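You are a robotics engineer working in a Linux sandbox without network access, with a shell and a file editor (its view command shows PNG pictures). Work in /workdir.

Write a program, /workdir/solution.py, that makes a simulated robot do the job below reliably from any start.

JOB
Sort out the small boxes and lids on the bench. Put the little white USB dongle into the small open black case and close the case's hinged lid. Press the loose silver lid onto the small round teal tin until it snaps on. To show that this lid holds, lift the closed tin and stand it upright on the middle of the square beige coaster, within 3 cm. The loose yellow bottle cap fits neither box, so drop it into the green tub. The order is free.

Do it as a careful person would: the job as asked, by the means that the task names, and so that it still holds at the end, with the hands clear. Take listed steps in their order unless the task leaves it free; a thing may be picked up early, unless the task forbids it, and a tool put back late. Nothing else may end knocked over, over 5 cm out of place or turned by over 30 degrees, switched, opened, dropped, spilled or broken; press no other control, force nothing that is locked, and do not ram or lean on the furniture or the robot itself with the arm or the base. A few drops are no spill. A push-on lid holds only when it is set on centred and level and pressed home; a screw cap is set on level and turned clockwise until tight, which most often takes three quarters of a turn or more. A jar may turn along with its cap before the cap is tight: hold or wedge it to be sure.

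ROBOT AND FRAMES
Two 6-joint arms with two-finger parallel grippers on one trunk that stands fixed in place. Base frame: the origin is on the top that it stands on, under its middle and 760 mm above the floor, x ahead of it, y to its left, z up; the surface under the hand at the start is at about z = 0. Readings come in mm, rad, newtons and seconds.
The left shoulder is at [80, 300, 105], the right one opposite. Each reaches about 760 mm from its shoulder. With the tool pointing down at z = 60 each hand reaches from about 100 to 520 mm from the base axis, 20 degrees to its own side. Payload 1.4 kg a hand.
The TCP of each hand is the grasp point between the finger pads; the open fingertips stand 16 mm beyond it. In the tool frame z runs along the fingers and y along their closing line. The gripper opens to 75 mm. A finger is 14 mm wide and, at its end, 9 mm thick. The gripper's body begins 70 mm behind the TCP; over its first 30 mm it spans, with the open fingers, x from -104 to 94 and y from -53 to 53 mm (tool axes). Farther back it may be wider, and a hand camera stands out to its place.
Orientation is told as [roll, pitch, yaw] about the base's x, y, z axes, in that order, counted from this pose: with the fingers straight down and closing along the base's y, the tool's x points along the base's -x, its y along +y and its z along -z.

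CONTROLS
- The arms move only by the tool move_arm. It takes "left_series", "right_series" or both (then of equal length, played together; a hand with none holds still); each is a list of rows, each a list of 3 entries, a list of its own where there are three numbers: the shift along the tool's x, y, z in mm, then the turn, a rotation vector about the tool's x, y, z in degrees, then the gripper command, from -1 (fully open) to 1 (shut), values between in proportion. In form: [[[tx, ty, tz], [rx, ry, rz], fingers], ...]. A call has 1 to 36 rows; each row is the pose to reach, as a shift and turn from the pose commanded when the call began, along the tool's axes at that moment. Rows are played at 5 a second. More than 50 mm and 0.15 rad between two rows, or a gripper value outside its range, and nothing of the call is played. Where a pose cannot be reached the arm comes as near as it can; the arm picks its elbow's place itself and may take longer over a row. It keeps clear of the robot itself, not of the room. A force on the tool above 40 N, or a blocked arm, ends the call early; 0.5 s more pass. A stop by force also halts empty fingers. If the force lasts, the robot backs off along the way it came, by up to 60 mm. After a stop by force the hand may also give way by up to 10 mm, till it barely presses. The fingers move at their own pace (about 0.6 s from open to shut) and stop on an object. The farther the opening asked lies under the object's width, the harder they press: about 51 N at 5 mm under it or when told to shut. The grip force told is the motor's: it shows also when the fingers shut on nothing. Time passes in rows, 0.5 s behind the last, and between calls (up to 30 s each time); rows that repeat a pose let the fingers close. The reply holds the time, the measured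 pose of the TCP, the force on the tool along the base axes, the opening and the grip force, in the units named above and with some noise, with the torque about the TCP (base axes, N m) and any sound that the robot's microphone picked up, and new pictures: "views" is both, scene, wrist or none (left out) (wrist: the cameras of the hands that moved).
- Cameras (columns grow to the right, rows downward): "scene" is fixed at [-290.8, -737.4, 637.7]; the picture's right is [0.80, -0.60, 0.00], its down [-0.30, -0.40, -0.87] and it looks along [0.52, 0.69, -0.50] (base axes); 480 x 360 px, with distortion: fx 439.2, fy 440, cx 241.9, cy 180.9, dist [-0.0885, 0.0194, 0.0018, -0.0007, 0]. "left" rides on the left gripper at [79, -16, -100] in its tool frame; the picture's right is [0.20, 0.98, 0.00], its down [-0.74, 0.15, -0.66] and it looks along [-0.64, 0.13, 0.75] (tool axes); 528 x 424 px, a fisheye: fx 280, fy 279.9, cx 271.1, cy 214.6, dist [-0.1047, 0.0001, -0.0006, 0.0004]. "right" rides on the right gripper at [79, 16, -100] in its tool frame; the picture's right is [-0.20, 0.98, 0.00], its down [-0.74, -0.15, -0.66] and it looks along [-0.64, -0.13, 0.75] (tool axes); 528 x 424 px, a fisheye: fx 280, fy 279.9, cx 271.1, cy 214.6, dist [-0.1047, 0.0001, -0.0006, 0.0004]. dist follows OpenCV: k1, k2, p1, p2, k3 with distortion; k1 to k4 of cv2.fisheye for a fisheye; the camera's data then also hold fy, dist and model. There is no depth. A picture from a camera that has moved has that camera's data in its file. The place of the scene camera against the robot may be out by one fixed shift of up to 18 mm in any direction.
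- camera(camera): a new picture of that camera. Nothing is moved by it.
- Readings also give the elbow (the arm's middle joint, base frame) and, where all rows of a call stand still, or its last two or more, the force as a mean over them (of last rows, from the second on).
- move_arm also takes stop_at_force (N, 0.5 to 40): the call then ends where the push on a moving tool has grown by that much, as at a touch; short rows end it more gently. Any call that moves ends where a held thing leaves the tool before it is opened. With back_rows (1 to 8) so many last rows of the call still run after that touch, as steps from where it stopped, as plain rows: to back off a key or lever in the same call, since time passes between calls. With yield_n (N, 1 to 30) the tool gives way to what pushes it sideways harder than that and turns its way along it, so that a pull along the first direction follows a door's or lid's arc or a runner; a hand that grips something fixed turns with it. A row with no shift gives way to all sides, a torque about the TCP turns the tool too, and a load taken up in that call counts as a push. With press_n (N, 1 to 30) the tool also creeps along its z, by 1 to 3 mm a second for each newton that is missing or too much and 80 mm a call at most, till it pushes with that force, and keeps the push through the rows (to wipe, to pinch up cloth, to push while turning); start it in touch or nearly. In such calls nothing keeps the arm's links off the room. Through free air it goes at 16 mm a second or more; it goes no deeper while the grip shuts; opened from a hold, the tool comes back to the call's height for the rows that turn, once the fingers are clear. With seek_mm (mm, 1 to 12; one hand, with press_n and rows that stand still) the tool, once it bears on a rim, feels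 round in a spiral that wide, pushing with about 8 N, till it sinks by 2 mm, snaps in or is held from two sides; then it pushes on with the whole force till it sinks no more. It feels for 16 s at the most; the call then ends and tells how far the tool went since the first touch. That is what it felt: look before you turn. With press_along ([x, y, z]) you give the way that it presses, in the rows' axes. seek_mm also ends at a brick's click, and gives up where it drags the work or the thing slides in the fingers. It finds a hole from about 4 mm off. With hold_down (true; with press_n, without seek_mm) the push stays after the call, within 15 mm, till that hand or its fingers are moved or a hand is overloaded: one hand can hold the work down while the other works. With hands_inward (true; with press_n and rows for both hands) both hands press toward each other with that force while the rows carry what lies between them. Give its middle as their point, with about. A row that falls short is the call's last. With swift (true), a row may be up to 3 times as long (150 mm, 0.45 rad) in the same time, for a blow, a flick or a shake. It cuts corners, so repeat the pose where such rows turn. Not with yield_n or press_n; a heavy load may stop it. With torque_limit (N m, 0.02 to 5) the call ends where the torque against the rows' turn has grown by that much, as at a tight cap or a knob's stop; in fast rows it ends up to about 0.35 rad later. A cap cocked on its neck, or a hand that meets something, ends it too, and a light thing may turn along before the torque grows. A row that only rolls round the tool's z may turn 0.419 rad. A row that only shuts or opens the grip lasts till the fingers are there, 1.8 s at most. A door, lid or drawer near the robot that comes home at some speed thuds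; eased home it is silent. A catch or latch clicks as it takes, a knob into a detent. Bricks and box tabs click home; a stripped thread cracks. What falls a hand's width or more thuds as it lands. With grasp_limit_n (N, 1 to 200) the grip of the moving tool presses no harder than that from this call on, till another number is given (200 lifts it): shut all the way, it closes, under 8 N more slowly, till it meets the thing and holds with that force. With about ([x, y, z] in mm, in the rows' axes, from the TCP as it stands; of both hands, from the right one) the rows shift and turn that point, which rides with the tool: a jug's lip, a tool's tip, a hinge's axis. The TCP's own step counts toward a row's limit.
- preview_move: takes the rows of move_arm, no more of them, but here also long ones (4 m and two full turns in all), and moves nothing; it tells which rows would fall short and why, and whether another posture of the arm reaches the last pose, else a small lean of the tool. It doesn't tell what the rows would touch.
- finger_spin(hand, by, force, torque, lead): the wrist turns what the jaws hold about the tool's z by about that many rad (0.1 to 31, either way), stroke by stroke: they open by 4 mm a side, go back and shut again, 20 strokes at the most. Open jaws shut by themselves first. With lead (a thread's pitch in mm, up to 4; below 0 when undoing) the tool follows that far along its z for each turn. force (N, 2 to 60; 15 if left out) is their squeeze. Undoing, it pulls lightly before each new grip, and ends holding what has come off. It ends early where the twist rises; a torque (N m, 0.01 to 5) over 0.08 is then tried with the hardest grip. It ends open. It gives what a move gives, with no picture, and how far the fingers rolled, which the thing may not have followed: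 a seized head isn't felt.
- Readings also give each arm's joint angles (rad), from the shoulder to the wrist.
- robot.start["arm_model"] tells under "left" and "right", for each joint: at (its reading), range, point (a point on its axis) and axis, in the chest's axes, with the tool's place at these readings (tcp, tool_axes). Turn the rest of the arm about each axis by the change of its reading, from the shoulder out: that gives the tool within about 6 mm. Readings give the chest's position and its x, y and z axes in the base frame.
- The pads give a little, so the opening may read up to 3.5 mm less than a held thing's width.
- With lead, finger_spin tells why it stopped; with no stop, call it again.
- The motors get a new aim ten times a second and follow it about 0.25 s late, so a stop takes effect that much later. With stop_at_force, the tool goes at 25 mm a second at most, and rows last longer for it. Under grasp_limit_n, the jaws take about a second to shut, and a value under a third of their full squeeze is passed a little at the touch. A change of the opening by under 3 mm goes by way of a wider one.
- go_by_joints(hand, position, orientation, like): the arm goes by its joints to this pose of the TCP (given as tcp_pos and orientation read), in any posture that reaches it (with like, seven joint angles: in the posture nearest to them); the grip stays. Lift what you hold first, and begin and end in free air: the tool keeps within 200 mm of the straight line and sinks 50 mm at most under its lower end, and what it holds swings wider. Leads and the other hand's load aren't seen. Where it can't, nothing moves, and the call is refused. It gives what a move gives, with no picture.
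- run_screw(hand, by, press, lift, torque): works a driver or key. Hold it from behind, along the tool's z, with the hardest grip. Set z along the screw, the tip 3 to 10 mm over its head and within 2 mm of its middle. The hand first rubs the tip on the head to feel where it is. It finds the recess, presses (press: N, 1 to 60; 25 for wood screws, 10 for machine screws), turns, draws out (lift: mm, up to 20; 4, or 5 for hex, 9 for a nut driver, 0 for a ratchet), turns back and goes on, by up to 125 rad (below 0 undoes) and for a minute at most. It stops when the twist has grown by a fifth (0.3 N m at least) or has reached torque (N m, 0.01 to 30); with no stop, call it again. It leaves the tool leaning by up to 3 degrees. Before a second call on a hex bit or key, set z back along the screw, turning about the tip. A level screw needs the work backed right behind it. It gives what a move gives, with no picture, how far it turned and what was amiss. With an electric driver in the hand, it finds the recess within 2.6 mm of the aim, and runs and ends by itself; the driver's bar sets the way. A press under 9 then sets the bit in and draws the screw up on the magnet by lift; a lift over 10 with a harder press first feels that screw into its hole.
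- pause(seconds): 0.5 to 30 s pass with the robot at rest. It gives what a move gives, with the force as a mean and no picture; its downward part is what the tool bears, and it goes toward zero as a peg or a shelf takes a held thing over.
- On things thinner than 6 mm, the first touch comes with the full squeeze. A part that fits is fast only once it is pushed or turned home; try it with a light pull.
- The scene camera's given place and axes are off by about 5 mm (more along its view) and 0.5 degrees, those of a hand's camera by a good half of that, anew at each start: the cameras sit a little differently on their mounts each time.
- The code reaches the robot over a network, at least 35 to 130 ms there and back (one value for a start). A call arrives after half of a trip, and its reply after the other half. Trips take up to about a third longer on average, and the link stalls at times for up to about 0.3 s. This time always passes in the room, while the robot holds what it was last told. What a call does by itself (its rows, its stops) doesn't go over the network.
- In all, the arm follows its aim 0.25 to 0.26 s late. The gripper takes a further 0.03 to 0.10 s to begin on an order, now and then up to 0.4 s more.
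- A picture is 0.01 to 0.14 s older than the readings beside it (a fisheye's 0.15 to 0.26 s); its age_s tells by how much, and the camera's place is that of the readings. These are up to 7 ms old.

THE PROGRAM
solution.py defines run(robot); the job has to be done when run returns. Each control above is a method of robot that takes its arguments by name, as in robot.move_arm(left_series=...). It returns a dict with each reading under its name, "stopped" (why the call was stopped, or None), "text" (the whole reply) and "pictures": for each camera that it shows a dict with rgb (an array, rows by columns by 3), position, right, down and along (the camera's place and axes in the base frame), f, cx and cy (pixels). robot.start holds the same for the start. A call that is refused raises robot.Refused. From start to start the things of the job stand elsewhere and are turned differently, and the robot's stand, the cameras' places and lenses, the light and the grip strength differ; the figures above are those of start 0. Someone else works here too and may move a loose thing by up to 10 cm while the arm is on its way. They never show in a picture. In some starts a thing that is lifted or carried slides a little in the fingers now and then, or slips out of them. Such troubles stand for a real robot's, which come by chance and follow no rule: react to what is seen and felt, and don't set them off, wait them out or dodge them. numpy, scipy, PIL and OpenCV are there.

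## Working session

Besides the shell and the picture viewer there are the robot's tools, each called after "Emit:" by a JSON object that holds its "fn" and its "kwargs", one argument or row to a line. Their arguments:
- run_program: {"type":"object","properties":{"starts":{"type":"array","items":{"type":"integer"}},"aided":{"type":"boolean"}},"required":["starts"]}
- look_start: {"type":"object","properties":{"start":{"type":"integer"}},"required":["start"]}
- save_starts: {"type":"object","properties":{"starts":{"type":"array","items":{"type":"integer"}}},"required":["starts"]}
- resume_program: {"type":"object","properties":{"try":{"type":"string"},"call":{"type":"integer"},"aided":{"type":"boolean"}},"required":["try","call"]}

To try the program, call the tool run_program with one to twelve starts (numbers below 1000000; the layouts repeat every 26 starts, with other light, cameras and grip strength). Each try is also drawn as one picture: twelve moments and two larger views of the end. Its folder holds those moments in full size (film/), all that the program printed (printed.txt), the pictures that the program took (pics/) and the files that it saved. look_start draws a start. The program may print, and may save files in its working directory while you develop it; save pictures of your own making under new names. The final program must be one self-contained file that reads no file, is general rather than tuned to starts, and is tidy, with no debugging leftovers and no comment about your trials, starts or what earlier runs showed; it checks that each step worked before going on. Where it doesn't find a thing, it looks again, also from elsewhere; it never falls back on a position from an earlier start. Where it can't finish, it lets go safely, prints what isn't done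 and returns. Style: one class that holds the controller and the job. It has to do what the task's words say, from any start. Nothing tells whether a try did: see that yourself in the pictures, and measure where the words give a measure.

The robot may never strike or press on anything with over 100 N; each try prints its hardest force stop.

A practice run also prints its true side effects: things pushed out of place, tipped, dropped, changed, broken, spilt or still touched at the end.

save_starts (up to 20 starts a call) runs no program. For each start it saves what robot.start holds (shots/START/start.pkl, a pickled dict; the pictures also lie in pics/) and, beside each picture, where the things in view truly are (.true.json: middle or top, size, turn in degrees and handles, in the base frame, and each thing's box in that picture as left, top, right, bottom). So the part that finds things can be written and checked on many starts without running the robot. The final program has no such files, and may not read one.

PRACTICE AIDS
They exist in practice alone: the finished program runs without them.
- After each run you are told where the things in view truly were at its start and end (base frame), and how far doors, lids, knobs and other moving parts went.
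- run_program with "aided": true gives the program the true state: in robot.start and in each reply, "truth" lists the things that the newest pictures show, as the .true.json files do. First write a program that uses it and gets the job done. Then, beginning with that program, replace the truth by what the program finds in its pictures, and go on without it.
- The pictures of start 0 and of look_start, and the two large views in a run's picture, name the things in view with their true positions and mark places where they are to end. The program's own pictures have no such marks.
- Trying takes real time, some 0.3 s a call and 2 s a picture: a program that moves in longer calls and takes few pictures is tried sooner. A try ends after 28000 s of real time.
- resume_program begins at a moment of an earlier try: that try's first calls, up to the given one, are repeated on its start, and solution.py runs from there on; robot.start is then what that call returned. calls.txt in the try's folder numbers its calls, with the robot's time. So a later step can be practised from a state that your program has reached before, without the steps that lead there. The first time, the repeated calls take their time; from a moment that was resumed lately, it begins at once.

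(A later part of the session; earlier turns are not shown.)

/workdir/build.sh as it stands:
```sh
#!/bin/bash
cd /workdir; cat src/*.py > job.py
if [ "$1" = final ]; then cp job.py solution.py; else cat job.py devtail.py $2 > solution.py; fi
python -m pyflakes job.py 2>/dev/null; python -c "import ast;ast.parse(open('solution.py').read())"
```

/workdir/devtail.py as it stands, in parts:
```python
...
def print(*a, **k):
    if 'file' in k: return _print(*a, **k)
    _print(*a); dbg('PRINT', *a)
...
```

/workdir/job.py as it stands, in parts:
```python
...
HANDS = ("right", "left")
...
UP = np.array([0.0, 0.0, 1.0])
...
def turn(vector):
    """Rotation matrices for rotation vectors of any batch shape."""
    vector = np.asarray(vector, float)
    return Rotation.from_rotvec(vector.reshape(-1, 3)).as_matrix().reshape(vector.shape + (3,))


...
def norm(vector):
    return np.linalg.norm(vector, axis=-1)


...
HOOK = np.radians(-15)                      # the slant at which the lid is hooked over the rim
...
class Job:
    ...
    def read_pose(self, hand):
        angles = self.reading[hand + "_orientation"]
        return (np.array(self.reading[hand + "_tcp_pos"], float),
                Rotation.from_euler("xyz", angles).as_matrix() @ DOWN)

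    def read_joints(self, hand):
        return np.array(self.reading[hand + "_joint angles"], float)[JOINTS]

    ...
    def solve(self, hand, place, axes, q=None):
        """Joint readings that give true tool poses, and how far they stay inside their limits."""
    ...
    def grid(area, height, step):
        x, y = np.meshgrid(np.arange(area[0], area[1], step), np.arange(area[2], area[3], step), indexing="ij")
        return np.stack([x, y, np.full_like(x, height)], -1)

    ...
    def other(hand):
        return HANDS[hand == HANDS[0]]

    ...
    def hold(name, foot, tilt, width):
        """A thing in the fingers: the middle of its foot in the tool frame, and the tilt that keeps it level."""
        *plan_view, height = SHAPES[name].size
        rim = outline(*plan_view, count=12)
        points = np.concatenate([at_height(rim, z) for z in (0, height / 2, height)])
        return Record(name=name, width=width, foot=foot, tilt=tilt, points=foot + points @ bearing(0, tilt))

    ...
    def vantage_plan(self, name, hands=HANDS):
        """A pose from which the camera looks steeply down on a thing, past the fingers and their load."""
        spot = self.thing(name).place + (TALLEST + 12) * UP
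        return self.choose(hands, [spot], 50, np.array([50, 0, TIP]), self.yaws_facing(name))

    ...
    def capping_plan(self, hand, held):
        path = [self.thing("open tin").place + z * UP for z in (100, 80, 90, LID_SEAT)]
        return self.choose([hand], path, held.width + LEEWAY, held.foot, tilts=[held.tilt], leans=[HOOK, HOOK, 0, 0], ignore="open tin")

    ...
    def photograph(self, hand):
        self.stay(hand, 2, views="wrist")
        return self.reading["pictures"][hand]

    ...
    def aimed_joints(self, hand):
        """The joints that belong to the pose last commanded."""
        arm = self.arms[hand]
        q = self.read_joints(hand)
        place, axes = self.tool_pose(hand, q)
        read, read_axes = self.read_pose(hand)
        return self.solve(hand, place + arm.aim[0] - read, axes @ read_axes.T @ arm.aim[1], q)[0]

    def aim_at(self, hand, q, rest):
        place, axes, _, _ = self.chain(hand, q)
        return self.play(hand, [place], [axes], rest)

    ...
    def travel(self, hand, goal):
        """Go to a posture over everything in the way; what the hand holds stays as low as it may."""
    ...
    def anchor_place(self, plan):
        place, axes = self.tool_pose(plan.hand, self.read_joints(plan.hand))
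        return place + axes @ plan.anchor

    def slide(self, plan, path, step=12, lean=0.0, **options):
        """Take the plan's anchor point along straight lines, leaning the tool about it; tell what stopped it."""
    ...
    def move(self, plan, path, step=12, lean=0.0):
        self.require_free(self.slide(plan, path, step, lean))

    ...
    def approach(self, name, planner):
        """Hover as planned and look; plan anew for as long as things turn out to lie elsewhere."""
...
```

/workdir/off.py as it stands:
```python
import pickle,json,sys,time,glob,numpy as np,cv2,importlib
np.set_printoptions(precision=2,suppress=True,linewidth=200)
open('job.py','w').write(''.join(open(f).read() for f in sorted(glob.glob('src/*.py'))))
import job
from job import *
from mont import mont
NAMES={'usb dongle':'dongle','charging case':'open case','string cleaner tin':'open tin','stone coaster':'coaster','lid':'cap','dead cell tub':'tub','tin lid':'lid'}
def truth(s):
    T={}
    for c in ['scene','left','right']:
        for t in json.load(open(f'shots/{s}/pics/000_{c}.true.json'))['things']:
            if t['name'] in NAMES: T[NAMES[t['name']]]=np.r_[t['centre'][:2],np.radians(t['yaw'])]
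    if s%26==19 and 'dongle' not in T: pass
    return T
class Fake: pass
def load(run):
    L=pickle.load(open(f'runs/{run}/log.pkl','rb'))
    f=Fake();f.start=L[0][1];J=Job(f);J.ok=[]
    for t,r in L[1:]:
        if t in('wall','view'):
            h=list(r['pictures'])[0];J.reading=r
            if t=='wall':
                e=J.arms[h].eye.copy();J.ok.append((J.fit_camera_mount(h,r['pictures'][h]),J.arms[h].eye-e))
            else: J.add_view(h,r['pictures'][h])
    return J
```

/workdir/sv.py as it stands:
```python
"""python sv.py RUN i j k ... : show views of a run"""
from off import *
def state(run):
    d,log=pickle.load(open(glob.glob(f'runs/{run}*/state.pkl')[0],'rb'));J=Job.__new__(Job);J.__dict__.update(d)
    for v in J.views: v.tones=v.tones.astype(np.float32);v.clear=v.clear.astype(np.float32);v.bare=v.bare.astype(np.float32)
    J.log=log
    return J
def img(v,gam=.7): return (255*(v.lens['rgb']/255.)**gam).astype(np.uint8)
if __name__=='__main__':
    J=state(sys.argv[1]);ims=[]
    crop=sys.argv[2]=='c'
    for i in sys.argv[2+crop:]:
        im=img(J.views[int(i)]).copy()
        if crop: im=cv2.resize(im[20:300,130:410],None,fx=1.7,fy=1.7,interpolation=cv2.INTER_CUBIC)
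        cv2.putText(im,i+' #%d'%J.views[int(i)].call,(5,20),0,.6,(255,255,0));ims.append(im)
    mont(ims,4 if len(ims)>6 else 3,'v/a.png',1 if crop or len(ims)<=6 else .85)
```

Emit:
{"fn": "resume_program", "kwargs": {
  "try": "016_start56",
  "call": 100
}}

```text
start 56: the program ran to its end; ended at 511 s after 93 calls; force stops 0; side effects: string tin/cap is still touched; picture: runs/017_start56/film.png
truly, at the start (base frame, mm): usb dongle middle [186.0, 25.0, 4.0], turned -149.0 degrees; charging case middle [317.0, 216.0, 15.0], turned 179.0 degrees; charging case lid middle [317.0, 177.0, 58.0], turned to 100.0 degrees (shut 0.0, open 100.0); string cleaner tin middle [212.0, -178.0, 39.0], turned 117.0 degrees; stone coaster middle [287.0, 1.0, 6.0], turned -154.0 degrees; lid middle [250.0, -310.0, 7.0], turned 0.0 degrees; dead cell tub middle [276.0, -491.0, 35.0], turned -122.0 degrees; tin lid middle [350.0, -230.0, 6.0], turned 0.0 degrees; headphones middle [270.0, 430.0, 37.0], turned 80.0 degrees; pen pot middle [380.0, 590.0, 49.0], turned 0.0 degrees; marker pen middle [50.0, 530.0, 9.0], turned 70.0 degrees
truly, at the end (base frame, mm): charging case middle [321.0, 216.0, 15.0], turned 179.0 degrees; charging case lid middle [321.0, 216.0, 36.0], turned to -0.0 degrees (shut 0.0, open 100.0); string cleaner tin middle [211.0, -178.0, 39.0], turned 116.0 degrees; stone coaster middle [287.0, 1.0, 6.0], turned -154.0 degrees; lid middle [280.0, -493.0, 11.0], turned -30.0 degrees; dead cell tub middle [276.0, -491.0, 35.0], turned -122.0 degrees; tin lid middle [258.0, -163.0, 110.0], turned -60.0 degrees; headphones middle [270.0, 430.0, 37.0], turned 80.0 degrees; pen pot middle [380.0, 590.0, 49.0], turned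 0.0 degrees; marker pen middle [50.0, 530.0, 9.0], turned 70.0 degrees; tumbler middle [150.0, 750.0, 46.0], turned 0.0 degrees
truly, parts that move: charging case lid turns from 0 (shut) to 100 (open) degrees: 100 at the start, -0 to 100 on the way, -0 at the end
ht 0 -1 tin [ 204.1 -171.7] foot [ 2.7  0.  15.8] tilt 0.0 above [ 0.1 -0.6 81.2] end [ 0.5  0.8 79.3] [-1.1, -2.6, -1.2]
straight 1 0 tin [ 203.9 -171.4] foot [ 2.7  0.  15.8] tilt 0.0 above [ 1.   0.3 80.6] end [ 0.2  0.9 79.1] [-0.6, -0.7, 0.5]
straight -1 0 tin [ 204.1 -171.9] foot [ 2.7  0.  15.8] tilt 0.0 above [-1.6  0.2 81.2] end [-1.   0.9 79. ] [0.8, 0.1, 1.4]
straight 0 2 tin [ 204.3 -172. ] foot [ 2.7  0.  15.8] tilt 0.0 above [-0.7  1.8 80.5] end [ 0.2  2.6 78.8] [-1.7, -2.0, 0.6]
straight 0 -2 tin [ 203.7 -171.7] foot [ 2.7  0.  15.8] tilt 0.0 above [-0.7 -1.6 80.5] end [-0.8  0.3 79.2] [-1.5, -1.2, 1.0]
straight 2 0 tin [ 204.  -171.1] foot [ 2.7  0.  15.8] tilt 0.0 above [ 1.7  0.4 81.4] end [ 0.   1.5 79.2] [-2.2, -1.8, -0.5]
straight -2 0 tin [ 204.6 -171.2] foot [ 2.7  0.  15.8] tilt 0.0 above [-2.1 -0.6 80.6] end [-3.   1.2 79.1] [0.2, -1.1, 0.7]
seek 0 2.5 tin [ 203.7 -171.4] above [-0.6  2.7 80.6] touch [-1.4  4.7 79.2] end [ 1.   6.3 79.1] t_finger_gap: 0.0
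left_grasp_force: 42.8
left_joint angles: [-0.33, 0.0, 0.0, 1.679, 1.382, 1.543, -0.002]
left_elbow: [77.1, 304.4, 367.1]
right_tcp_pos: [210.3, -169.4, 95.6]
right_orientation: [0.012, -0.009, 0.518]
right_wrist_force: [2.0, 0.6, 5.1]
right_mean force: [0.38, 0.02, 5.18]
right_ft_torque: [-0.02, 0.03, 0.08]
right_finger_gap: 47.2
right_grasp_force: 56.0
right_joint angles: [0.672, -0.115, 0.0, 2.049, 1.197, 1.559, 0.155]
right_elbow: [52.5, -305.7, 367.6]
right joints allow a turn about the tool's z of: [1.92, -2.443]
the right tool went since the first touch: [-2.2, 0.3, 0.2]
chest position: [0.0, 0.1, 105.1]
chest axes: [[1.0, 0.0, 0.0], [0.0, 1.0, 0.0], [0.0, 0.0, 1.0]]
seek 2.5 0 tin [ 202.8 -170.8] above [ 2.7 -0.6 81. ] touch [ 5.  -0.5 79.2] end [ 5.1 -0.1 79.4] t_finger_gap: 0.0
left_grasp_force: 44.1
left_joint angles: [-0.33, 0.0, 0.0, 1.679, 1.382, 1.543, 0.0]
left_elbow: [77.1, 304.4, 367.1]
right_tcp_pos: [208.3, -176.0, 95.7]
right_orientation: [0.005, 0.002, 0.532]
right_wrist_force: [-0.7, -2.9, 3.4]
right_mean force: [0.17, 0.07, 4.98]
right_ft_torque: [0.05, -0.08, 0.07]
right_finger_gap: 47.2
right_grasp_force: 55.9
right_joint angles: [0.661, -0.126, 0.0, 2.059, 1.208, 1.566, 0.129]
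right_elbow: [51.2, -307.6, 366.4]
right joints allow a turn about the tool's z of: [2.094, -2.269]
the right tool went since the first touch: [-0.6, -0.6, 0.1]
chest position: [0.0, 0.1, 105.1]
chest axes: [[1.0, 0.0, 0.0], [0.0, 1.0, 0.0], [0.0, 0.0, 1.0]]
[ 203.5 -171.1    0. ]
```

```bash
cd /workdir && grep "PRINT straight" runs/017_start56/debug.txt | cut -c1-170; grep -v "\*" runs/017_start56/debug.txt | sed -n 3,14p | cut -c1-150; grep "seek_mm" runs/017_start56/debug.txt | cut -c1-600
```

```text
PRINT straight 0 0 tin [ 204.9 -171.8] foot [ 2.7  0.  15.8] tilt 0.0 above [-0.3 -0.  80.8] end [ 0.8  0.9 79. ] [-0.2, -0.2, 1.2]
PRINT straight 0 1 tin [ 203.2 -171.2] foot [ 2.7  0.  15.8] tilt 0.0 above [-0.7  0.9 81. ] end [-0.9  1.  79. ] [-1.0, -0.7, 1.3]
PRINT straight 0 -1 tin [ 204.1 -171.7] foot [ 2.7  0.  15.8] tilt 0.0 above [ 0.1 -0.6 81.2] end [ 0.5  0.8 79.3] [-1.1, -2.6, -1.2]
PRINT straight 1 0 tin [ 203.9 -171.4] foot [ 2.7  0.  15.8] tilt 0.0 above [ 1.   0.3 80.6] end [ 0.2  0.9 79.1] [-0.6, -0.7, 0.5]
PRINT straight -1 0 tin [ 204.1 -171.9] foot [ 2.7  0.  15.8] tilt 0.0 above [-1.6  0.2 81.2] end [-1.   0.9 79. ] [0.8, 0.1, 1.4]
PRINT straight 0 2 tin [ 204.3 -172. ] foot [ 2.7  0.  15.8] tilt 0.0 above [-0.7  1.8 80.5] end [ 0.2  2.6 78.8] [-1.7, -2.0, 0.6]
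PRINT straight 0 -2 tin [ 203.7 -171.7] foot [ 2.7  0.  15.8] tilt 0.0 above [-0.7 -1.6 80.5] end [-0.8  0.3 79.2] [-1.5, -1.2, 1.0]
PRINT straight 2 0 tin [ 204.  -171.1] foot [ 2.7  0.  15.8] tilt 0.0 above [ 1.7  0.4 81.4] end [ 0.   1.5 79.2] [-2.2, -1.8, -0.5]
PRINT straight -2 0 tin [ 204.6 -171.2] foot [ 2.7  0.  15.8] tilt 0.0 above [-2.1 -0.6 80.6] end [-3.   1.2 79.1] [0.2, -1.1, 0.7]
103 t295 r move<EXPERIMENT n8  tcp [ 206.9 -169.   106.8] z [-0.3 -0.3] F [3.2 1.6 0.6] gap 47.2  
104 t297 r move<settle n4  tcp [ 208.1 -169.4   97.8] z [-0.2 -0.2] F [-0.6 -0.4  1.2] gap 47.2  
105 t298 r settle<EXPERIMENT n2  tcp [ 207.7 -170.2   96.6] z [-0.2 -0.3] F [0.2 1.6 0.5] gap 47.2  
106 t300 r touch_down<EXPERIMENT n9 {'stop_at_force': 6} tcp [ 206.2 -170.    94.7] z [-0.4 -0.3] F [-0.2 -0.2  1.2] gap 47.2 stopped in row 6 (right 
PRINT straight 0 0 tin [ 204.9 -171.8] foot [ 2.7  0.  15.8] tilt 0.0 above [-0.3 -0.  80.8] end [ 0.8  0.9 79. ] [-0.2, -0.2, 1.2]
107 t302 r move<EXPERIMENT n7  tcp [ 207.6 -168.1  104.9] z [-0.3 -0.2] F [-0.7 -0.2 -1.1] gap 47.2  
108 t304 r travel<approach n6  tcp [ 248.7 -144.5  120.9] z [-0.1 -0. ] F [-2.5 -0.7 -1. ] gap 47.2  
109 t305 r look<approach n2 {'views': 'wrist'} tcp [ 248.7 -144.5  120.9] z [-0.1 -0. ] F [-2.3 -1.3 -1.6] gap 47.2  
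110 t311 r move<EXPERIMENT n8  tcp [ 204.7 -166.5  106.1] z [-0.2 -0.1] F [2.6 0.5 1.3] gap 47.2  
111 t312 r move<settle n4  tcp [ 205.  -167.    96.7] z [-0.1 -0. ] F [ 0.1 -0.1  1.3] gap 47.2  
112 t313 r settle<EXPERIMENT n2  tcp [ 205.3 -167.3   96.7] z [-0.1 -0. ] F [0.6 1.2 1.3] gap 47.2  
113 t314 r settle<EXPERIMENT n2  tcp [ 205.8 -168.7   96.8] z [-0.2 -0.1] F [0.  0.7 0.1] gap 47.2  
181 t470 r EXPERIMENT<run n3 {'press_n': 3, 'seek_mm': 4} tcp [ 202.  -165.1   94.8] z [0.3 0.1] F [2.  0.6 5.1] gap 47.2  {'the right tool went since the first touch': [-2.2, 0.3, 0.2]}
190 t505 r EXPERIMENT<run n3 {'press_n': 3, 'seek_mm': 4} tcp [ 200.8 -171.9   95.2] z [ 0.1 -0.6] F [-0.7 -2.9  3.4] gap 47.2  {'the right tool went since the first touch': [-0.6, -0.6, 0.1]}
```

```bash
cd /workdir && cat > x5.py <<'EOF'
RESUME=('016_start60',129)
def EXPERIMENT(J):
    h='right';arm=J.arms[h];arm.opening=0
    arm.held=J.hold('lid',np.array([2,0,16.8]),0.0,48)
    def rel(p,m): return (J.anchor_place(p)-m)@p.axes*(1,1,-1)
    def ready():
        J.approach('open tin',lambda:J.vantage_plan('open tin',[h]))
        print('measured',arm.held.foot,np.degrees(arm.held.tilt))
        arm.held=J.hold('lid',np.array([1.8,0,17.3]),0.0,48)
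        p=J.capping_plan(h,arm.held);J.travel(h,p.q)
        return p,J.things['open tin'].place
    def at(t,p,m,pic=True):
        s=''
        if pic:
            J.photograph(h);T={x['name']:x for x in J.reading['truth']['things']} if isinstance(J.reading['truth'],dict) else {x['name']:x for x in J.reading['truth']}
            a,b=T['string cleaner tin'],T['tin lid']
            s='tin %s %s lid %s %s'%(a['centre'],a['tilt'],b['centre'],b['tilt'])
        print('  ',t,rel(p,m),np.array(J.reading[h+'_wrist_force']),s)
    def goto(p,target,lean,step):
        hand=p.hand;axes=p.axes@turn([0,lean,0])
        goal,_=J.solve(hand,target-axes@p.anchor,axes,J.read_joints(hand))
        J.move(p,[target],step,lean)
        for _ in range(3):
            if norm(J.anchor_place(p)-target)>.8: J.aim_at(hand,J.aimed_joints(hand)+.7*(goal-J.read_joints(hand)),1)
    R=np.radians
    p,m=ready();x=p.axes[:,0]*(1,1,0);y=p.axes[:,1];print('old',m,x)
    J.move(p,[m+11*x+z*UP for z in(96,80.5)],5,HOOK);at('down',p,m)
    J.move(p,[m-3*x+80.5*UP],2,HOOK);at('across',p,m)
    J.move(p,[m-3.25*x+77.4*UP],2,HOOK/2);at('half',p,m)
    J.slide(p,[m-3.5*x+74.3*UP],2,stop_at_force=6);at('level',p,m)
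    J.move(p,[m+90*UP],3)
    for a,b in [(0,0),(0,2),(0,-2),(1.5,0)]:
        p,m=ready();x=p.axes[:,0]*(1,1,0);y=p.axes[:,1];o=m+a*x+b*y;print('new',a,b,m,x)
        J.move(p,[o+11*x+z*UP for z in(96,80)],5,R(-18))
        goto(p,o-2*x+80*UP,R(-18),2);at('across',p,m)
        J.slide(p,[o-2.5*x+76*UP],2,R(-10),stop_at_force=6);at('half',p,m)
        J.slide(p,[o-2.5*x+74*UP],2,stop_at_force=6);at('level',p,m)
        J.move(p,[J.anchor_place(p)+16*UP],3)
    ready()
EOF
./build.sh dev x5.py
```

```text
(no output)
```

Emit:
{"fn": "resume_program", "kwargs": {
  "try": "016_start60",
  "call": 129,
  "aided": true
}}

```text
start 60: the program ran to its end; ended at 541 s after 66 calls; force stops 0; side effects: string tin/cap is still touched; picture: runs/018_start60/film.png
truly, at the start (base frame, mm): usb dongle middle [172.0, 227.0, 4.0], turned 21.0 degrees; charging case middle [386.0, 268.0, 15.0], turned -139.0 degrees; charging case lid middle [412.0, 238.0, 58.0], turned to 100.0 degrees (shut 0.0, open 100.0); string cleaner tin middle [142.0, 13.0, 39.0], turned -127.0 degrees; stone coaster middle [281.0, 147.0, 6.0], turned 79.0 degrees; lid middle [250.0, -110.0, 7.0], turned 0.0 degrees; dead cell tub middle [321.0, -301.0, 35.0], turned 151.0 degrees; tin lid middle [350.0, -30.0, 6.0], turned 0.0 degrees; headphones middle [270.0, 630.0, 37.0], turned 80.0 degrees
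truly, at the end (base frame, mm): charging case middle [386.0, 268.0, 15.0], turned -139.0 degrees; charging case lid middle [386.0, 268.0, 36.0], turned to -0.0 degrees (shut 0.0, open 100.0); string cleaner tin middle [147.0, 24.0, 39.0], turned -130.0 degrees; stone coaster middle [281.0, 147.0, 6.0], turned 79.0 degrees; lid middle [327.0, -302.0, 11.0], turned 15.0 degrees; dead cell tub middle [321.0, -301.0, 35.0], turned 151.0 degrees; tin lid middle [147.0, 21.0, 106.0], turned -2.0 degrees; headphones middle [270.0, 630.0, 37.0], turned 80.0 degrees; marker pen middle [50.0, 730.0, 9.0], turned 70.0 degrees; pen pot middle [380.0, 790.0, 49.0], turned 0.0 degrees
truly, parts that move: charging case lid turns from 0 (shut) to 100 (open) degrees: 100 at the start, -0 to 100 on the way, -0 at the end
measured [ 4.5  0.  15.3] 0.0
old [139.1  13.2   0. ] [-0.3 -1.   0. ]
   down [12.  -0.2 81.5] [0.1 1.3 0.9] tin [142.0, 13.0, 39.0] 0 lid [141.0, 0.0, 87.0] 14
   across [-1.7 -0.3 82. ] [-0.9 -3.2 -0.9] tin [144.0, 15.0, 39.0] 1 lid [144.0, 13.0, 88.0] 14
   half [-2.8  0.1 78.8] [-0.7 -2.9 -1.5] tin [144.0, 15.0, 39.0] 0 lid [144.0, 15.0, 85.0] 7
   level [-2.9  0.2 75.5] [-0.9 -3.4 -0.9] tin [144.0, 15.0, 39.0] 0 lid [144.0, 16.0, 82.0] 0
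measured [ 3.5  0.  16.8] 1.575633936609762
new 0 0 [140.1  15.7   0. ] [-0.3 -1.   0. ]
   across [-1.8 -0.3 79.9] [0.5 2.3 0.7] tin [145.0, 18.0, 39.0] 1 lid [144.0, 16.0, 86.0] 18
   half [-2.3 -0.7 77.6] [-0.6 -2.3 -1.1] tin [145.0, 17.0, 39.0] 0 lid [145.0, 16.0, 83.0] 10
   level [-2.4  0.1 75. ] [-0.3 -2.4 -1.4] tin [145.0, 17.0, 39.0] 0 lid [145.0, 17.0, 81.0] 0
measured [ 3.7  0.  16.5] 0.5729577951308228
new 0 2 [140.8  17.8   0. ] [-0.3 -1.   0. ]
   across [-2.2  2.2 79.7] [0.9 1.8 0.8] tin [145.0, 20.0, 39.0] 0 lid [143.0, 18.0, 85.0] 18
   half [-3.2  1.2 78.2] [-0.9 -2.8 -1.3] tin [145.0, 21.0, 39.0] 0 lid [144.0, 20.0, 84.0] 10
   level [-3.7  1.7 75.7] [-1.2 -3.1 -1.7] tin [145.0, 21.0, 39.0] 0 lid [144.0, 21.0, 82.0] 0
measured [ 3.5  0.  16.8] 1.575633936609762
new 0 -2 [140.7  20.6   0. ] [-0.3 -1.   0. ]
   across [-1.9 -1.8 80.2] [-0.4  0.7  1.2] tin [146.0, 23.0, 39.0] 0 lid [146.0, 20.0, 86.0] 18
   half [-3.  -1.1 78.9] [-1.1 -2.9 -0.6] tin [147.0, 23.0, 39.0] 0 lid [146.0, 21.0, 85.0] 10
   level [-3.  -1.9 77.5] [-0.2 -2.8  1.9] tin [147.0, 23.0, 39.0] 0 lid [147.0, 23.0, 84.0] 0
measured [ 3.6  0.  16.5] 1.145915590261646
new 1.5 0 [142.5  23.4   0. ] [-0.3 -1.   0. ]
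   across [-0.  -0.1 79.3] [-1.1 -1.5 -1. ] tin [147.0, 24.0, 39.0] 0 lid [147.0, 22.0, 85.0] 18
   half [-1.5 -0.1 77.3] [-0.6 -3.3 -0.5] tin [147.0, 24.0, 39.0] 0 lid [147.0, 23.0, 84.0] 10
   level [-1.3 -0.1 75.5] [-1.4 -2.9 -1.7] tin [147.0, 24.0, 39.0] 0 lid [147.0, 24.0, 82.0] 0
measured [ 3.6  0.  16.5] 1.145915590261646
```

```bash
cd /workdir && cat runs/018*/printed.txt | cut -c1-170
```

```text
measured [ 4.5  0.  15.3] 0.0
old [139.1  13.2   0. ] [-0.3 -1.   0. ]
   down [12.  -0.2 81.5] [0.1 1.3 0.9] tin [142.0, 13.0, 39.0] 0 lid [141.0, 0.0, 87.0] 14
   across [-1.7 -0.3 82. ] [-0.9 -3.2 -0.9] tin [144.0, 15.0, 39.0] 1 lid [144.0, 13.0, 88.0] 14
   half [-2.8  0.1 78.8] [-0.7 -2.9 -1.5] tin [144.0, 15.0, 39.0] 0 lid [144.0, 15.0, 85.0] 7
   level [-2.9  0.2 75.5] [-0.9 -3.4 -0.9] tin [144.0, 15.0, 39.0] 0 lid [144.0, 16.0, 82.0] 0
measured [ 3.5  0.  16.8] 1.575633936609762
new 0 0 [140.1  15.7   0. ] [-0.3 -1.   0. ]
   across [-1.8 -0.3 79.9] [0.5 2.3 0.7] tin [145.0, 18.0, 39.0] 1 lid [144.0, 16.0, 86.0] 18
   half [-2.3 -0.7 77.6] [-0.6 -2.3 -1.1] tin [145.0, 17.0, 39.0] 0 lid [145.0, 16.0, 83.0] 10
   level [-2.4  0.1 75. ] [-0.3 -2.4 -1.4] tin [145.0, 17.0, 39.0] 0 lid [145.0, 17.0, 81.0] 0
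measured [ 3.7  0.  16.5] 0.5729577951308228
new 0 2 [140.8  17.8   0. ] [-0.3 -1.   0. ]
   across [-2.2  2.2 79.7] [0.9 1.8 0.8] tin [145.0, 20.0, 39.0] 0 lid [143.0, 18.0, 85.0] 18
   half [-3.2  1.2 78.2] [-0.9 -2.8 -1.3] tin [145.0, 21.0, 39.0] 0 lid [144.0, 20.0, 84.0] 10
   level [-3.7  1.7 75.7] [-1.2 -3.1 -1.7] tin [145.0, 21.0, 39.0] 0 lid [144.0, 21.0, 82.0] 0
measured [ 3.5  0.  16.8] 1.575633936609762
new 0 -2 [140.7  20.6   0. ] [-0.3 -1.   0. ]
   across [-1.9 -1.8 80.2] [-0.4  0.7  1.2] tin [146.0, 23.0, 39.0] 0 lid [146.0, 20.0, 86.0] 18
   half [-3.  -1.1 78.9] [-1.1 -2.9 -0.6] tin [147.0, 23.0, 39.0] 0 lid [146.0, 21.0, 85.0] 10
   level [-3.  -1.9 77.5] [-0.2 -2.8  1.9] tin [147.0, 23.0, 39.0] 0 lid [147.0, 23.0, 84.0] 0
measured [ 3.6  0.  16.5] 1.145915590261646
new 1.5 0 [142.5  23.4   0. ] [-0.3 -1.   0. ]
   across [-0.  -0.1 79.3] [-1.1 -1.5 -1. ] tin [147.0, 24.0, 39.0] 0 lid [147.0, 22.0, 85.0] 18
   half [-1.5 -0.1 77.3] [-0.6 -3.3 -0.5] tin [147.0, 24.0, 39.0] 0 lid [147.0, 23.0, 84.0] 10
   level [-1.3 -0.1 75.5] [-1.4 -2.9 -1.7] tin [147.0, 24.0, 39.0] 0 lid [147.0, 24.0, 82.0] 0
measured [ 3.6  0.  16.5] 1.145915590261646
```

```bash
cd /workdir && grep "stop_at_force" runs/018*/debug.txt | cut -c1-190; cat t7.py
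```

```text
139 t422 r EXPERIMENT<run n9 {'stop_at_force': 6} tcp [140.2  17.8  92.8] z [-0.1  0. ] F [-1.6 -3.7 -2.1] gap 47.1  
150 t444 r EXPERIMENT<run n10 {'stop_at_force': 6} tcp [141.1  16.5  94.9] z [2.6 9.6] F [-0.6 -2.9 -1.5] gap 47.1  
152 t448 r EXPERIMENT<run n11 {'stop_at_force': 6} tcp [141.2  19.7  92.3] z [-0.1  0.1] F [ 0.  -2.  -1.2] gap 47.1  
162 t470 r EXPERIMENT<run n9 {'stop_at_force': 6} tcp [140.   20.   95.5] z [2.8 9.7] F [-1.6 -3.5 -2.2] gap 47.1  
164 t474 r EXPERIMENT<run n11 {'stop_at_force': 6} tcp [140.4  23.   92.6] z [0.2 0.1] F [-1.4 -4.2 -1.6] gap 47.1  
174 t495 r EXPERIMENT<run n9 {'stop_at_force': 6} tcp [142.2  21.9  96.2] z [ 2.6 10. ] F [-0.1 -2.8  0.7] gap 47.1  
176 t499 r EXPERIMENT<run n11 {'stop_at_force': 6} tcp [143.8  24.7  94.8] z [-0.1  0.2] F [-0.9 -3.3  2.1] gap 47.1  
188 t524 r EXPERIMENT<run n9 {'stop_at_force': 6} tcp [142.7  23.5  94.6] z [2.6 9.9] F [-0.4 -3.6 -1.5] gap 47.1  
190 t528 r EXPERIMENT<run n11 {'stop_at_force': 6} tcp [143.3  26.3  92.8] z [0.1 0.3] F [-0.1 -3.4 -1.4] gap 47.1  
from sv import *
J=state(sys.argv[1])
st=pickle.load(open('shots/%s/start.pkl'%sys.argv[2],'rb'))
J.reading=st
aim={h:J.read_pose(h) for h in HANDS};prev={h:J.read_joints(h) for h in HANDS};pq=dict(prev)
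for n,(name,k,res) in enumerate(J.log):
    h='left' if 'left_series' in k else 'right';r=k[h+'_series'][-1]
    p,R=aim[h];aim[h]=(p+R@r[0],R@turn(np.radians(r[1])))
    J.reading=res;q=J.read_joints(h)
    if res['stopped'] or 'press_n' in k:
        print(n+1,h,res['stopped']);aim[h]=J.read_pose(h)
    J.arms[h].aim=aim[h];qa=J.aimed_joints(h)
    if n>30 and h=='right' and n<93: print(n+1,h[0],len(k[h+'_series']),'dcmd',np.degrees(qa-pq[h]).round(1),'err',np.degrees(q-qa).round(2),'mm',(J.read_pose(h)[0]-aim[h][0]).round(1))
    pq[h]=qa
```

```bash
cd /workdir && cat > t13.py <<'EOF'
from sv import *
import json
def rows(run):
    J=state(run);out=[]
    first={}
    aim={};prev={};pq={}
    for n,(name,k,res) in enumerate(J.log):
        J.reading=res
        h='left' if 'left_series' in k else 'right';o=J.other(h)
        if not aim:
            # start pose: recover from the start's saved picture data is not needed; take the first call as the reference
            s=pickle.load(open('shots/0/start.pkl','rb'))
        r=k[h+'_series'][-1]
        if o not in aim: aim[o]=J.read_pose(o);prev[o]=J.read_joints(o)
        if h not in aim:
            aim[h]=None;prev[h]=J.read_joints(h);continue
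        if aim[h] is None: continue
        p,R=aim[h];aim[h]=(p+R@r[0],R@turn(np.radians(r[1])))
        q=J.read_joints(h)
        if res['stopped'] or 'press_n' in k: aim[h]=None;continue
        J.arms[h].aim=aim[h];qa=J.aimed_joints(h)
        out.append((h,n,q,qa,prev[h],len(k[h+'_series'])));prev[h]=q
    return out
EOF
python - <<'EOF'
import pickle
d,log=pickle.load(open('/workdir/runs/016_start57/state.pkl','rb'))
print(log[0][2]['text'])
print(d['arms']['right'])
EOF
```

```text
t: 3.0
left_tcp_pos: [399.6, 296.9, 115.9]
left_orientation: [-0.007, -0.011, 0.004]
left_wrist_force: [-1.1, 0.7, 0.0]
left_mean force: [-0.12, 0.18, -0.01]
left_ft_torque: [-0.02, 0.01, -0.03]
left_finger_gap: 75.0
left_grasp_force: 0.1
left_joint angles: [0.005, 0.428, 0.0, 1.339, 1.365, 1.564, 0.009]
left_elbow: [188.3, 296.9, 343.1]
right_tcp_pos: [360.4, -298.9, 248.9]
right_orientation: [0.005, -0.864, -0.005]
right_wrist_force: [1.2, -0.4, 1.5]
right_mean force: [1.14, -0.77, 2.11]
right_ft_torque: [0.04, 0.05, 0.01]
right_finger_gap: 74.9
right_grasp_force: 0.1
right_joint angles: [0.003, -0.424, 0.0, 1.859, 0.843, 1.571, 0.005]
right_elbow: [-29.2, -300.3, 345.6]
right joints allow a turn about the tool's z of: [2.094, -2.094]
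chest position: [0.1, 0.1, 104.9]
chest axes: [[1.0, 0.0, 0.0], [0.0, 1.0, 0.0], [0.0, 0.0, 1.0]]
namespace(at=array([0.00367, 0.43337, 1.26903, 1.44286, 1.568  , 0.00838]), limits=array([[-2.58309,  3.01942],
       [-1.53589,  2.05949],
       [ 0.03491,  3.05433],
       [-1.53589,  1.53589],
       [ 0.03491,  3.10669],
       [-2.05949,  2.05949]]), point=array([[  60.1, -299.9,   64. ],
       [  80.1, -299.8,  104.9],
       [ 191. , -299.4,  344.5],
       [ 441.7, -298.5,  371.9],
       [ 480.9, -298.4,  297.7],
       [ 441.3, -298.4,  262.6]]), axis=array([[ 0.        ,  0.        ,  1.        ],
       [-0.00359998,  0.99999352,  0.        ],
       [-0.00359998,  0.99999352,  0.        ],
       [-0.00359998,  0.99999352,  0.        ],
       [-0.99998704, -0.00359995,  0.00359995],
       [-0.00359996,  0.00289997, -0.99998932]]), tcp=array([ 396.8, -297.8,  131.7]), axes=array([[-0.99998253,  0.00465526, -0.00364348],
       [ 0.00464486,  0.99998513,  0.00285863],
       [ 0.00365674,  0.00284166, -0.99998928]]), eye=array([ 77.9136845 ,  14.21381907, -99.64054001]), eye_axes=array([[-0.1999822 , -0.7405235 , -0.64158558],
       [ 0.97979674, -0.15270672, -0.12914721],
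       [-0.00233788, -0.65445061,  0.75610114]]), flaws=array([ 4.75245449e-02, -3.29176264e-03, -4.30014499e-03, -7.40870385e-02,
        7.48486898e-03, -2.46509351e-02,  0.00000000e+00,  8.38654987e-04,
        2.42542548e-03,  1.71558816e-03,  8.66416718e-03,  1.94805585e-04,
       -3.11012651e-03, -1.61573393e-02, -1.01511060e+00,  1.05330094e+00,
       -9.90076357e-01, -3.93717529e-01,  4.05682172e-01, -3.19920333e-01]), aim=(array([ 259.70213071, -381.83907648,  160.38328039]), array([[-0.91156275,  0.40890122, -0.04304817],
       [ 0.40825575,  0.91257148,  0.02324951],
       [ 0.04879128,  0.00361872, -0.99880244]])), opening=75.0, held=None, mounted=True)
```

```bash
cd /workdir && cat > t13.py <<'EOF'
from sv import *
def rows(run):
    J=state(run);out=[]
    aim={h:(J.arms[h].tcp,J.arms[h].axes) for h in HANDS};prev={h:J.arms[h].at for h in HANDS};pa=dict(prev);seg={h:0 for h in HANDS}
    for n,(name,k,res) in enumerate(J.log):
        J.reading=res
        h='left' if 'left_series' in k else 'right'
        r=k[h+'_series'][-1]
        p,R=aim[h];aim[h]=(p+R@r[0],R@turn(np.radians(r[1])))
        q=J.read_joints(h)
        if res['stopped']: aim[h]=J.read_pose(h);seg[h]+=1
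        J.arms[h].aim=aim[h];qa=J.aimed_joints(h)
        out.append(Record(h=h,n=n+1,q=q,qa=qa,dq=q-prev[h],da=qa-pa[h],seg=seg[h],F=np.array(res[h+'_wrist_force']),stopped=bool(res['stopped'])));prev[h]=q;pa[h]=qa
    return J,out
if __name__=='__main__':
    import matplotlib;matplotlib.use('Agg');import matplotlib.pyplot as P
    runs=sys.argv[1:]
    f,A=P.subplots(len(runs),6,figsize=(18,2.8*len(runs)))
    for a,run in zip(A,runs):
        J,o=rows(run)
        for h,c in zip(HANDS,'rb'):
            s=[x for x in o if x.h==h and x.seg==0 and np.abs(x.da).max()>1e-3]
            for j in range(6):
                a[j].plot(np.arcsinh(np.degrees([x.dq[j] for x in s])/.3),np.degrees([x.q[j]-x.qa[j] for x in s]),c+'.');a[j].grid(True)
    P.tight_layout();P.savefig('v/a.png',dpi=80)
EOF
python t13.py 016_start57 016_start60 016_start61 014_start53 2>&1 | tail -3
```

```text
    import matplotlib;matplotlib.use('Agg');import matplotlib.pyplot as P
    ^^^^^^^^^^^^^^^^^
ModuleNotFoundError: No module named 'matplotlib'
```

View /workdir/v/a.png

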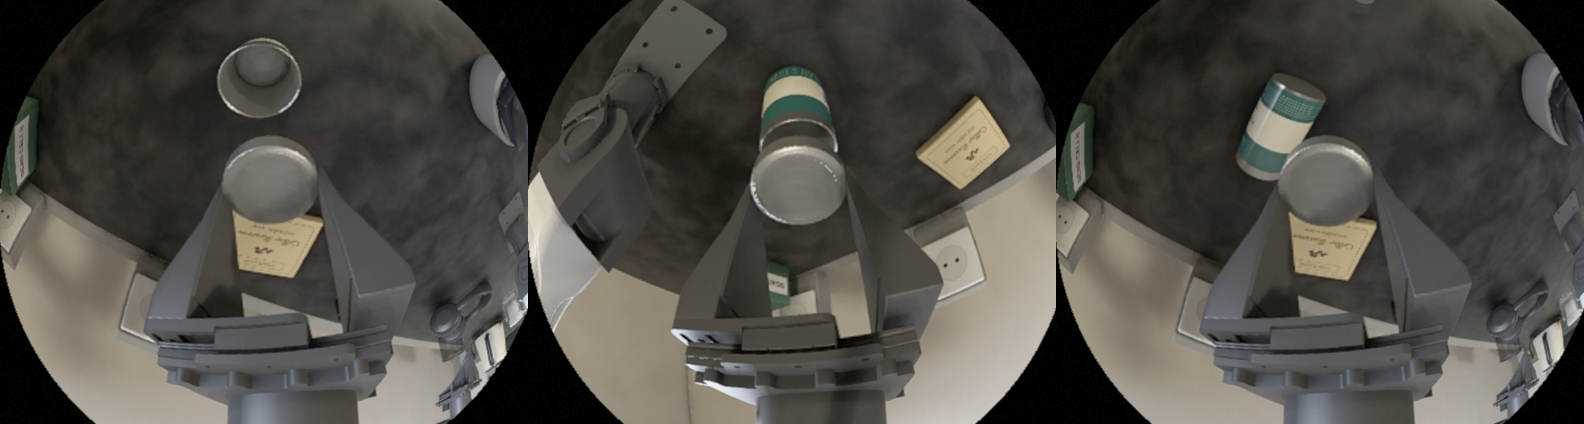

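```bash
cd /workdir && python - <<'EOF'
import re
s=open('t13.py').read()
s=s[:s.index("if __name__")]+'''
def plot(runs):
    W=260;H=200;M=np.full((H*len(runs),W*6,3),255,np.uint8)
    for i,run in enumerate(runs):
        J,o=rows(run)
        for j in range(6):
            cv2.rectangle(M,(j*W,i*H),(j*W+W,i*H+H),(0,0,0));cv2.line(M,(j*W+W//2,i*H),(j*W+W//2,i*H+H),(180,)*3)
            for e in(-1,-.5,0,.5,1): cv2.line(M,(j*W,int(i*H+H/2-e*65)),(j*W+W,int(i*H+H/2-e*65)),(200,)*3)
            for h,c in zip(HANDS,[(0,0,255),(255,0,0)]):
                for x in o:
                    if x.h==h and x.seg==0 and np.abs(x.da).max()>1e-3:
                        cv2.circle(M,(int(j*W+W/2+18*np.arcsinh(np.degrees(x.dq[j])/.3)),int(i*H+H/2-65*np.clip(np.degrees(x.q[j]-x.qa[j]),-1.5,1.5))),2,c,-1)
    cv2.imwrite('v/a.png',M)
if __name__=='__main__': plot(sys.argv[1:])
'''
open('t13.py','w').write(s)
EOF
python t13.py 016_start57 016_start60 016_start61 014_start53 2>&1 | tail -3
```

```text
(no output)
```

View /workdir/v/a.png

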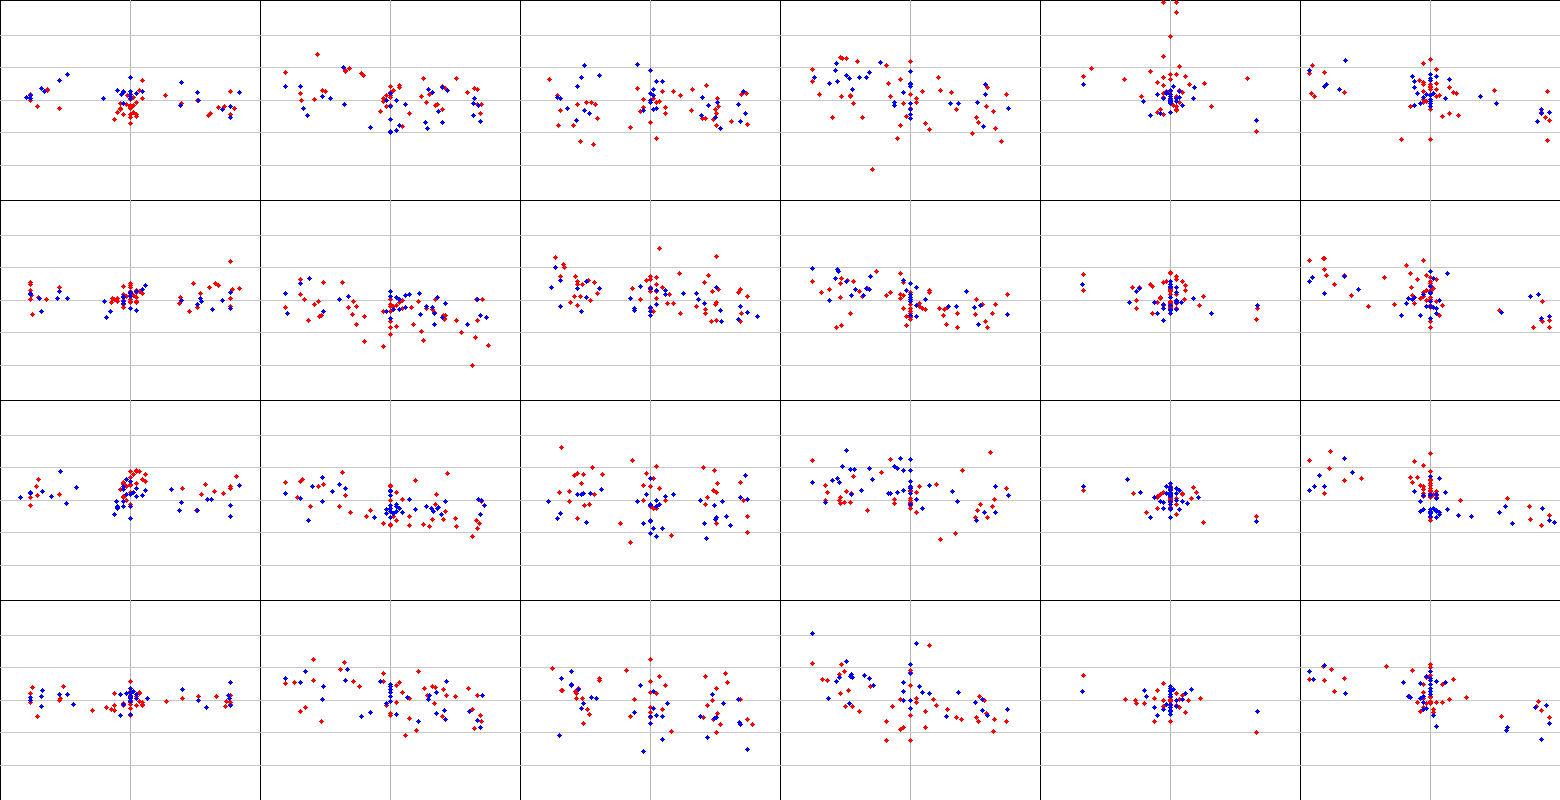

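```bash
cd /workdir && cat > x5.py <<'EOF'
RESUME=('016_start60',129)
def EXPERIMENT(J):
    h='right';arm=J.arms[h];arm.opening=0
    arm.held=J.hold('lid',np.array([2,0,16.8]),0.0,48)
    def rel(p,m): return (J.anchor_place(p)-m)@p.axes*(1,1,-1)
    def ready():
        J.approach('open tin',lambda:J.vantage_plan('open tin',[h]))
        s='%s %.0f'%(arm.held.foot,np.degrees(arm.held.tilt))
        arm.held=J.hold('lid',np.array([1.8,0,17.3]),0.0,48)
        p=J.capping_plan(h,arm.held);J.travel(h,p.q)
        return p,J.things['open tin'].place,s
    def at(p,m): return '%s F%.0f%s'%(rel(p,m),J.reading[h+'_wrist_force'][2],'!' if J.reading['stopped'] else '')
    R=np.radians
    for a,b in [(0,0),(0,2),(0,-2),(2,0),(-2,0),(0,3),(0,-3),(2,2),(2,-2),(0,-2)]:
        p,m,s=ready();x=p.axes[:,0]*(1,1,0);y=p.axes[:,1];o=m+a*x+b*y;L=[]
        J.move(p,[o+11*x+z*UP for z in(96,79.5)],5,R(-18));L.append(at(p,m))
        J.move(p,[o-2*x+79.5*UP],2,R(-18));L.append(at(p,m))
        J.slide(p,[o-2.5*x+73*UP],1.5,R(-15),stop_at_force=6);L.append(at(p,m))
        J.slide(p,[o-3*x+72.5*UP],2,R(-7),stop_at_force=6);L.append(at(p,m))
        J.slide(p,[o-3*x+72.5*UP],2,stop_at_force=6);L.append(at(p,m))
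        print(a,b,m[:2],s,'|',' '.join(L))
        J.move(p,[J.anchor_place(p)+18*UP],3)
    print(ready()[1:])
EOF
./build.sh dev x5.py
```

```text
(no output)
```

Emit:
{"fn": "resume_program", "kwargs": {
  "try": "016_start60",
  "call": 129
}}

```text
start 60: the program ran to its end; ended at 647 s after 93 calls; force stops 0; side effects: string tin/cap is still touched; string tin was dragged, not carried; picture: runs/019_start60/film.png
truly, at the start (base frame, mm): usb dongle middle [172.0, 227.0, 4.0], turned 21.0 degrees; charging case middle [386.0, 268.0, 15.0], turned -139.0 degrees; charging case lid middle [412.0, 238.0, 58.0], turned to 100.0 degrees (shut 0.0, open 100.0); string cleaner tin middle [142.0, 13.0, 39.0], turned -127.0 degrees; stone coaster middle [281.0, 147.0, 6.0], turned 79.0 degrees; lid middle [250.0, -110.0, 7.0], turned 0.0 degrees; dead cell tub middle [321.0, -301.0, 35.0], turned 151.0 degrees; tin lid middle [350.0, -30.0, 6.0], turned 0.0 degrees; headphones middle [270.0, 630.0, 37.0], turned 80.0 degrees
truly, at the end (base frame, mm): charging case middle [386.0, 268.0, 15.0], turned -139.0 degrees; charging case lid middle [386.0, 268.0, 36.0], turned to -0.0 degrees (shut 0.0, open 100.0); string cleaner tin middle [150.0, 44.0, 39.0], turned -126.0 degrees; stone coaster middle [281.0, 147.0, 6.0], turned 79.0 degrees; lid middle [327.0, -302.0, 11.0], turned 15.0 degrees; dead cell tub middle [321.0, -301.0, 35.0], turned 151.0 degrees; tin lid middle [150.0, 42.0, 106.0], turned -2.0 degrees; headphones middle [270.0, 630.0, 37.0], turned 80.0 degrees; marker pen middle [50.0, 730.0, 9.0], turned 70.0 degrees; pen pot middle [380.0, 790.0, 49.0], turned 0.0 degrees
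truly, parts that move: charging case lid turns from 0 (shut) to 100 (open) degrees: 100 at the start, -0 to 100 on the way, -0 at the end
0 0 [139.1  13.2] [ 4.5  0.  15.3] 0 | [11.6 -0.2 81.9] F1 [-1.1 -0.2 81. ] F-1 [-1.8 -0.2 75.7] F1 [-2.5 -0.4 74. ] F-1 [-2.8 -0.2 74.2] F-1
0 2 [140.1  15.3] [ 3.5  0.  16.8] 2 | [11.9  1.3 80.7] F1 [-1.9  1.3 81.2] F-2 [-2.4  1.1 75.2] F-0 [-3.1  1.4 73.5] F-1 [-3.5  1.8 73.9] F-2
0 -2 [138.4  18.5] [ 3.6  0.  16.8] 1 | [12.9 -2.6 81. ] F2 [-1.1 -2.4 80.5] F-1 [-1.6 -2.2 75. ] F3 [-3.1 -1.3 74.3] F-2 [-3.1 -1.5 74.2] F-2
2 0 [139.3  20.2] [ 3.3  0.  17. ] 2 | [13.7 -0.  82.6] F2 [ 0.8 -1.  81. ] F-1 [-0.4 -0.6 75.3] F-2 [-1.7 -0.9 74.1] F0 [-1.2 -1.4 73.8] F-1
-2 0 [140.7  20.8] [ 3.3  0.  17. ] 2 | [ 9.7 -0.4 81.7] F-0 [-3.3 -0.5 82. ] F-1 [-4.2 -0.1 75.1] F-0 [-5.1 -0.9 73.8] F-2 [-5.9 -1.1 74.2] F-1
0 3 [140.5  25.9] [ 3.7  0.  16.5] 1 | [11.6  2.4 81.6] F1 [-1.1  2.5 80.7] F-1 [-2.5  2.  76.3] F3 [-3.7  1.9 77. ] F2 [-4.   1.8 77.3] F5
0 -3 [141.1  32.9] [ 3.6  0.  16.5] 1 | [11.8 -3.1 80.8] F1 [-0.7 -2.9 81.5] F-1 [-2.2 -2.9 75.6] F2 [-2.9 -2.6 76.3] F4 [-2.8 -2.8 77.3] F5
2 2 [142.   36.9] [ 3.6  0.  16.5] 1 | [13.3  1.6 81.8] F2 [ 0.7  1.5 80.6] F-1 [-1.4  1.  75.5] F2 [-2.2  1.2 76.1] F3 [-2.2  1.5 77.3] F4
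2 -2 [142.7  40.1] [ 3.8  0.  16.3] 1 | [13.6 -1.8 81. ] F1 [ 0.1 -2.6 81.8] F-1 [-0.5 -2.6 75.2] F1 [-1.4 -2.4 74. ] F-1 [-1.7 -2.6 74.5] F-2
0 -2 [143.3  41.4] [ 3.6  0.  16.5] 1 | [11.3 -2.2 81.4] F2 [-1.8 -2.3 80.5] F-1 [-3.1 -2.4 75.7] F-0 [-3.6 -3.  74.1] F-0 [-3.3 -3.1 74.1] F-2
(array([144.2,  44.6,   0. ]), '[ 3.6  0.  16.5] 1')
```

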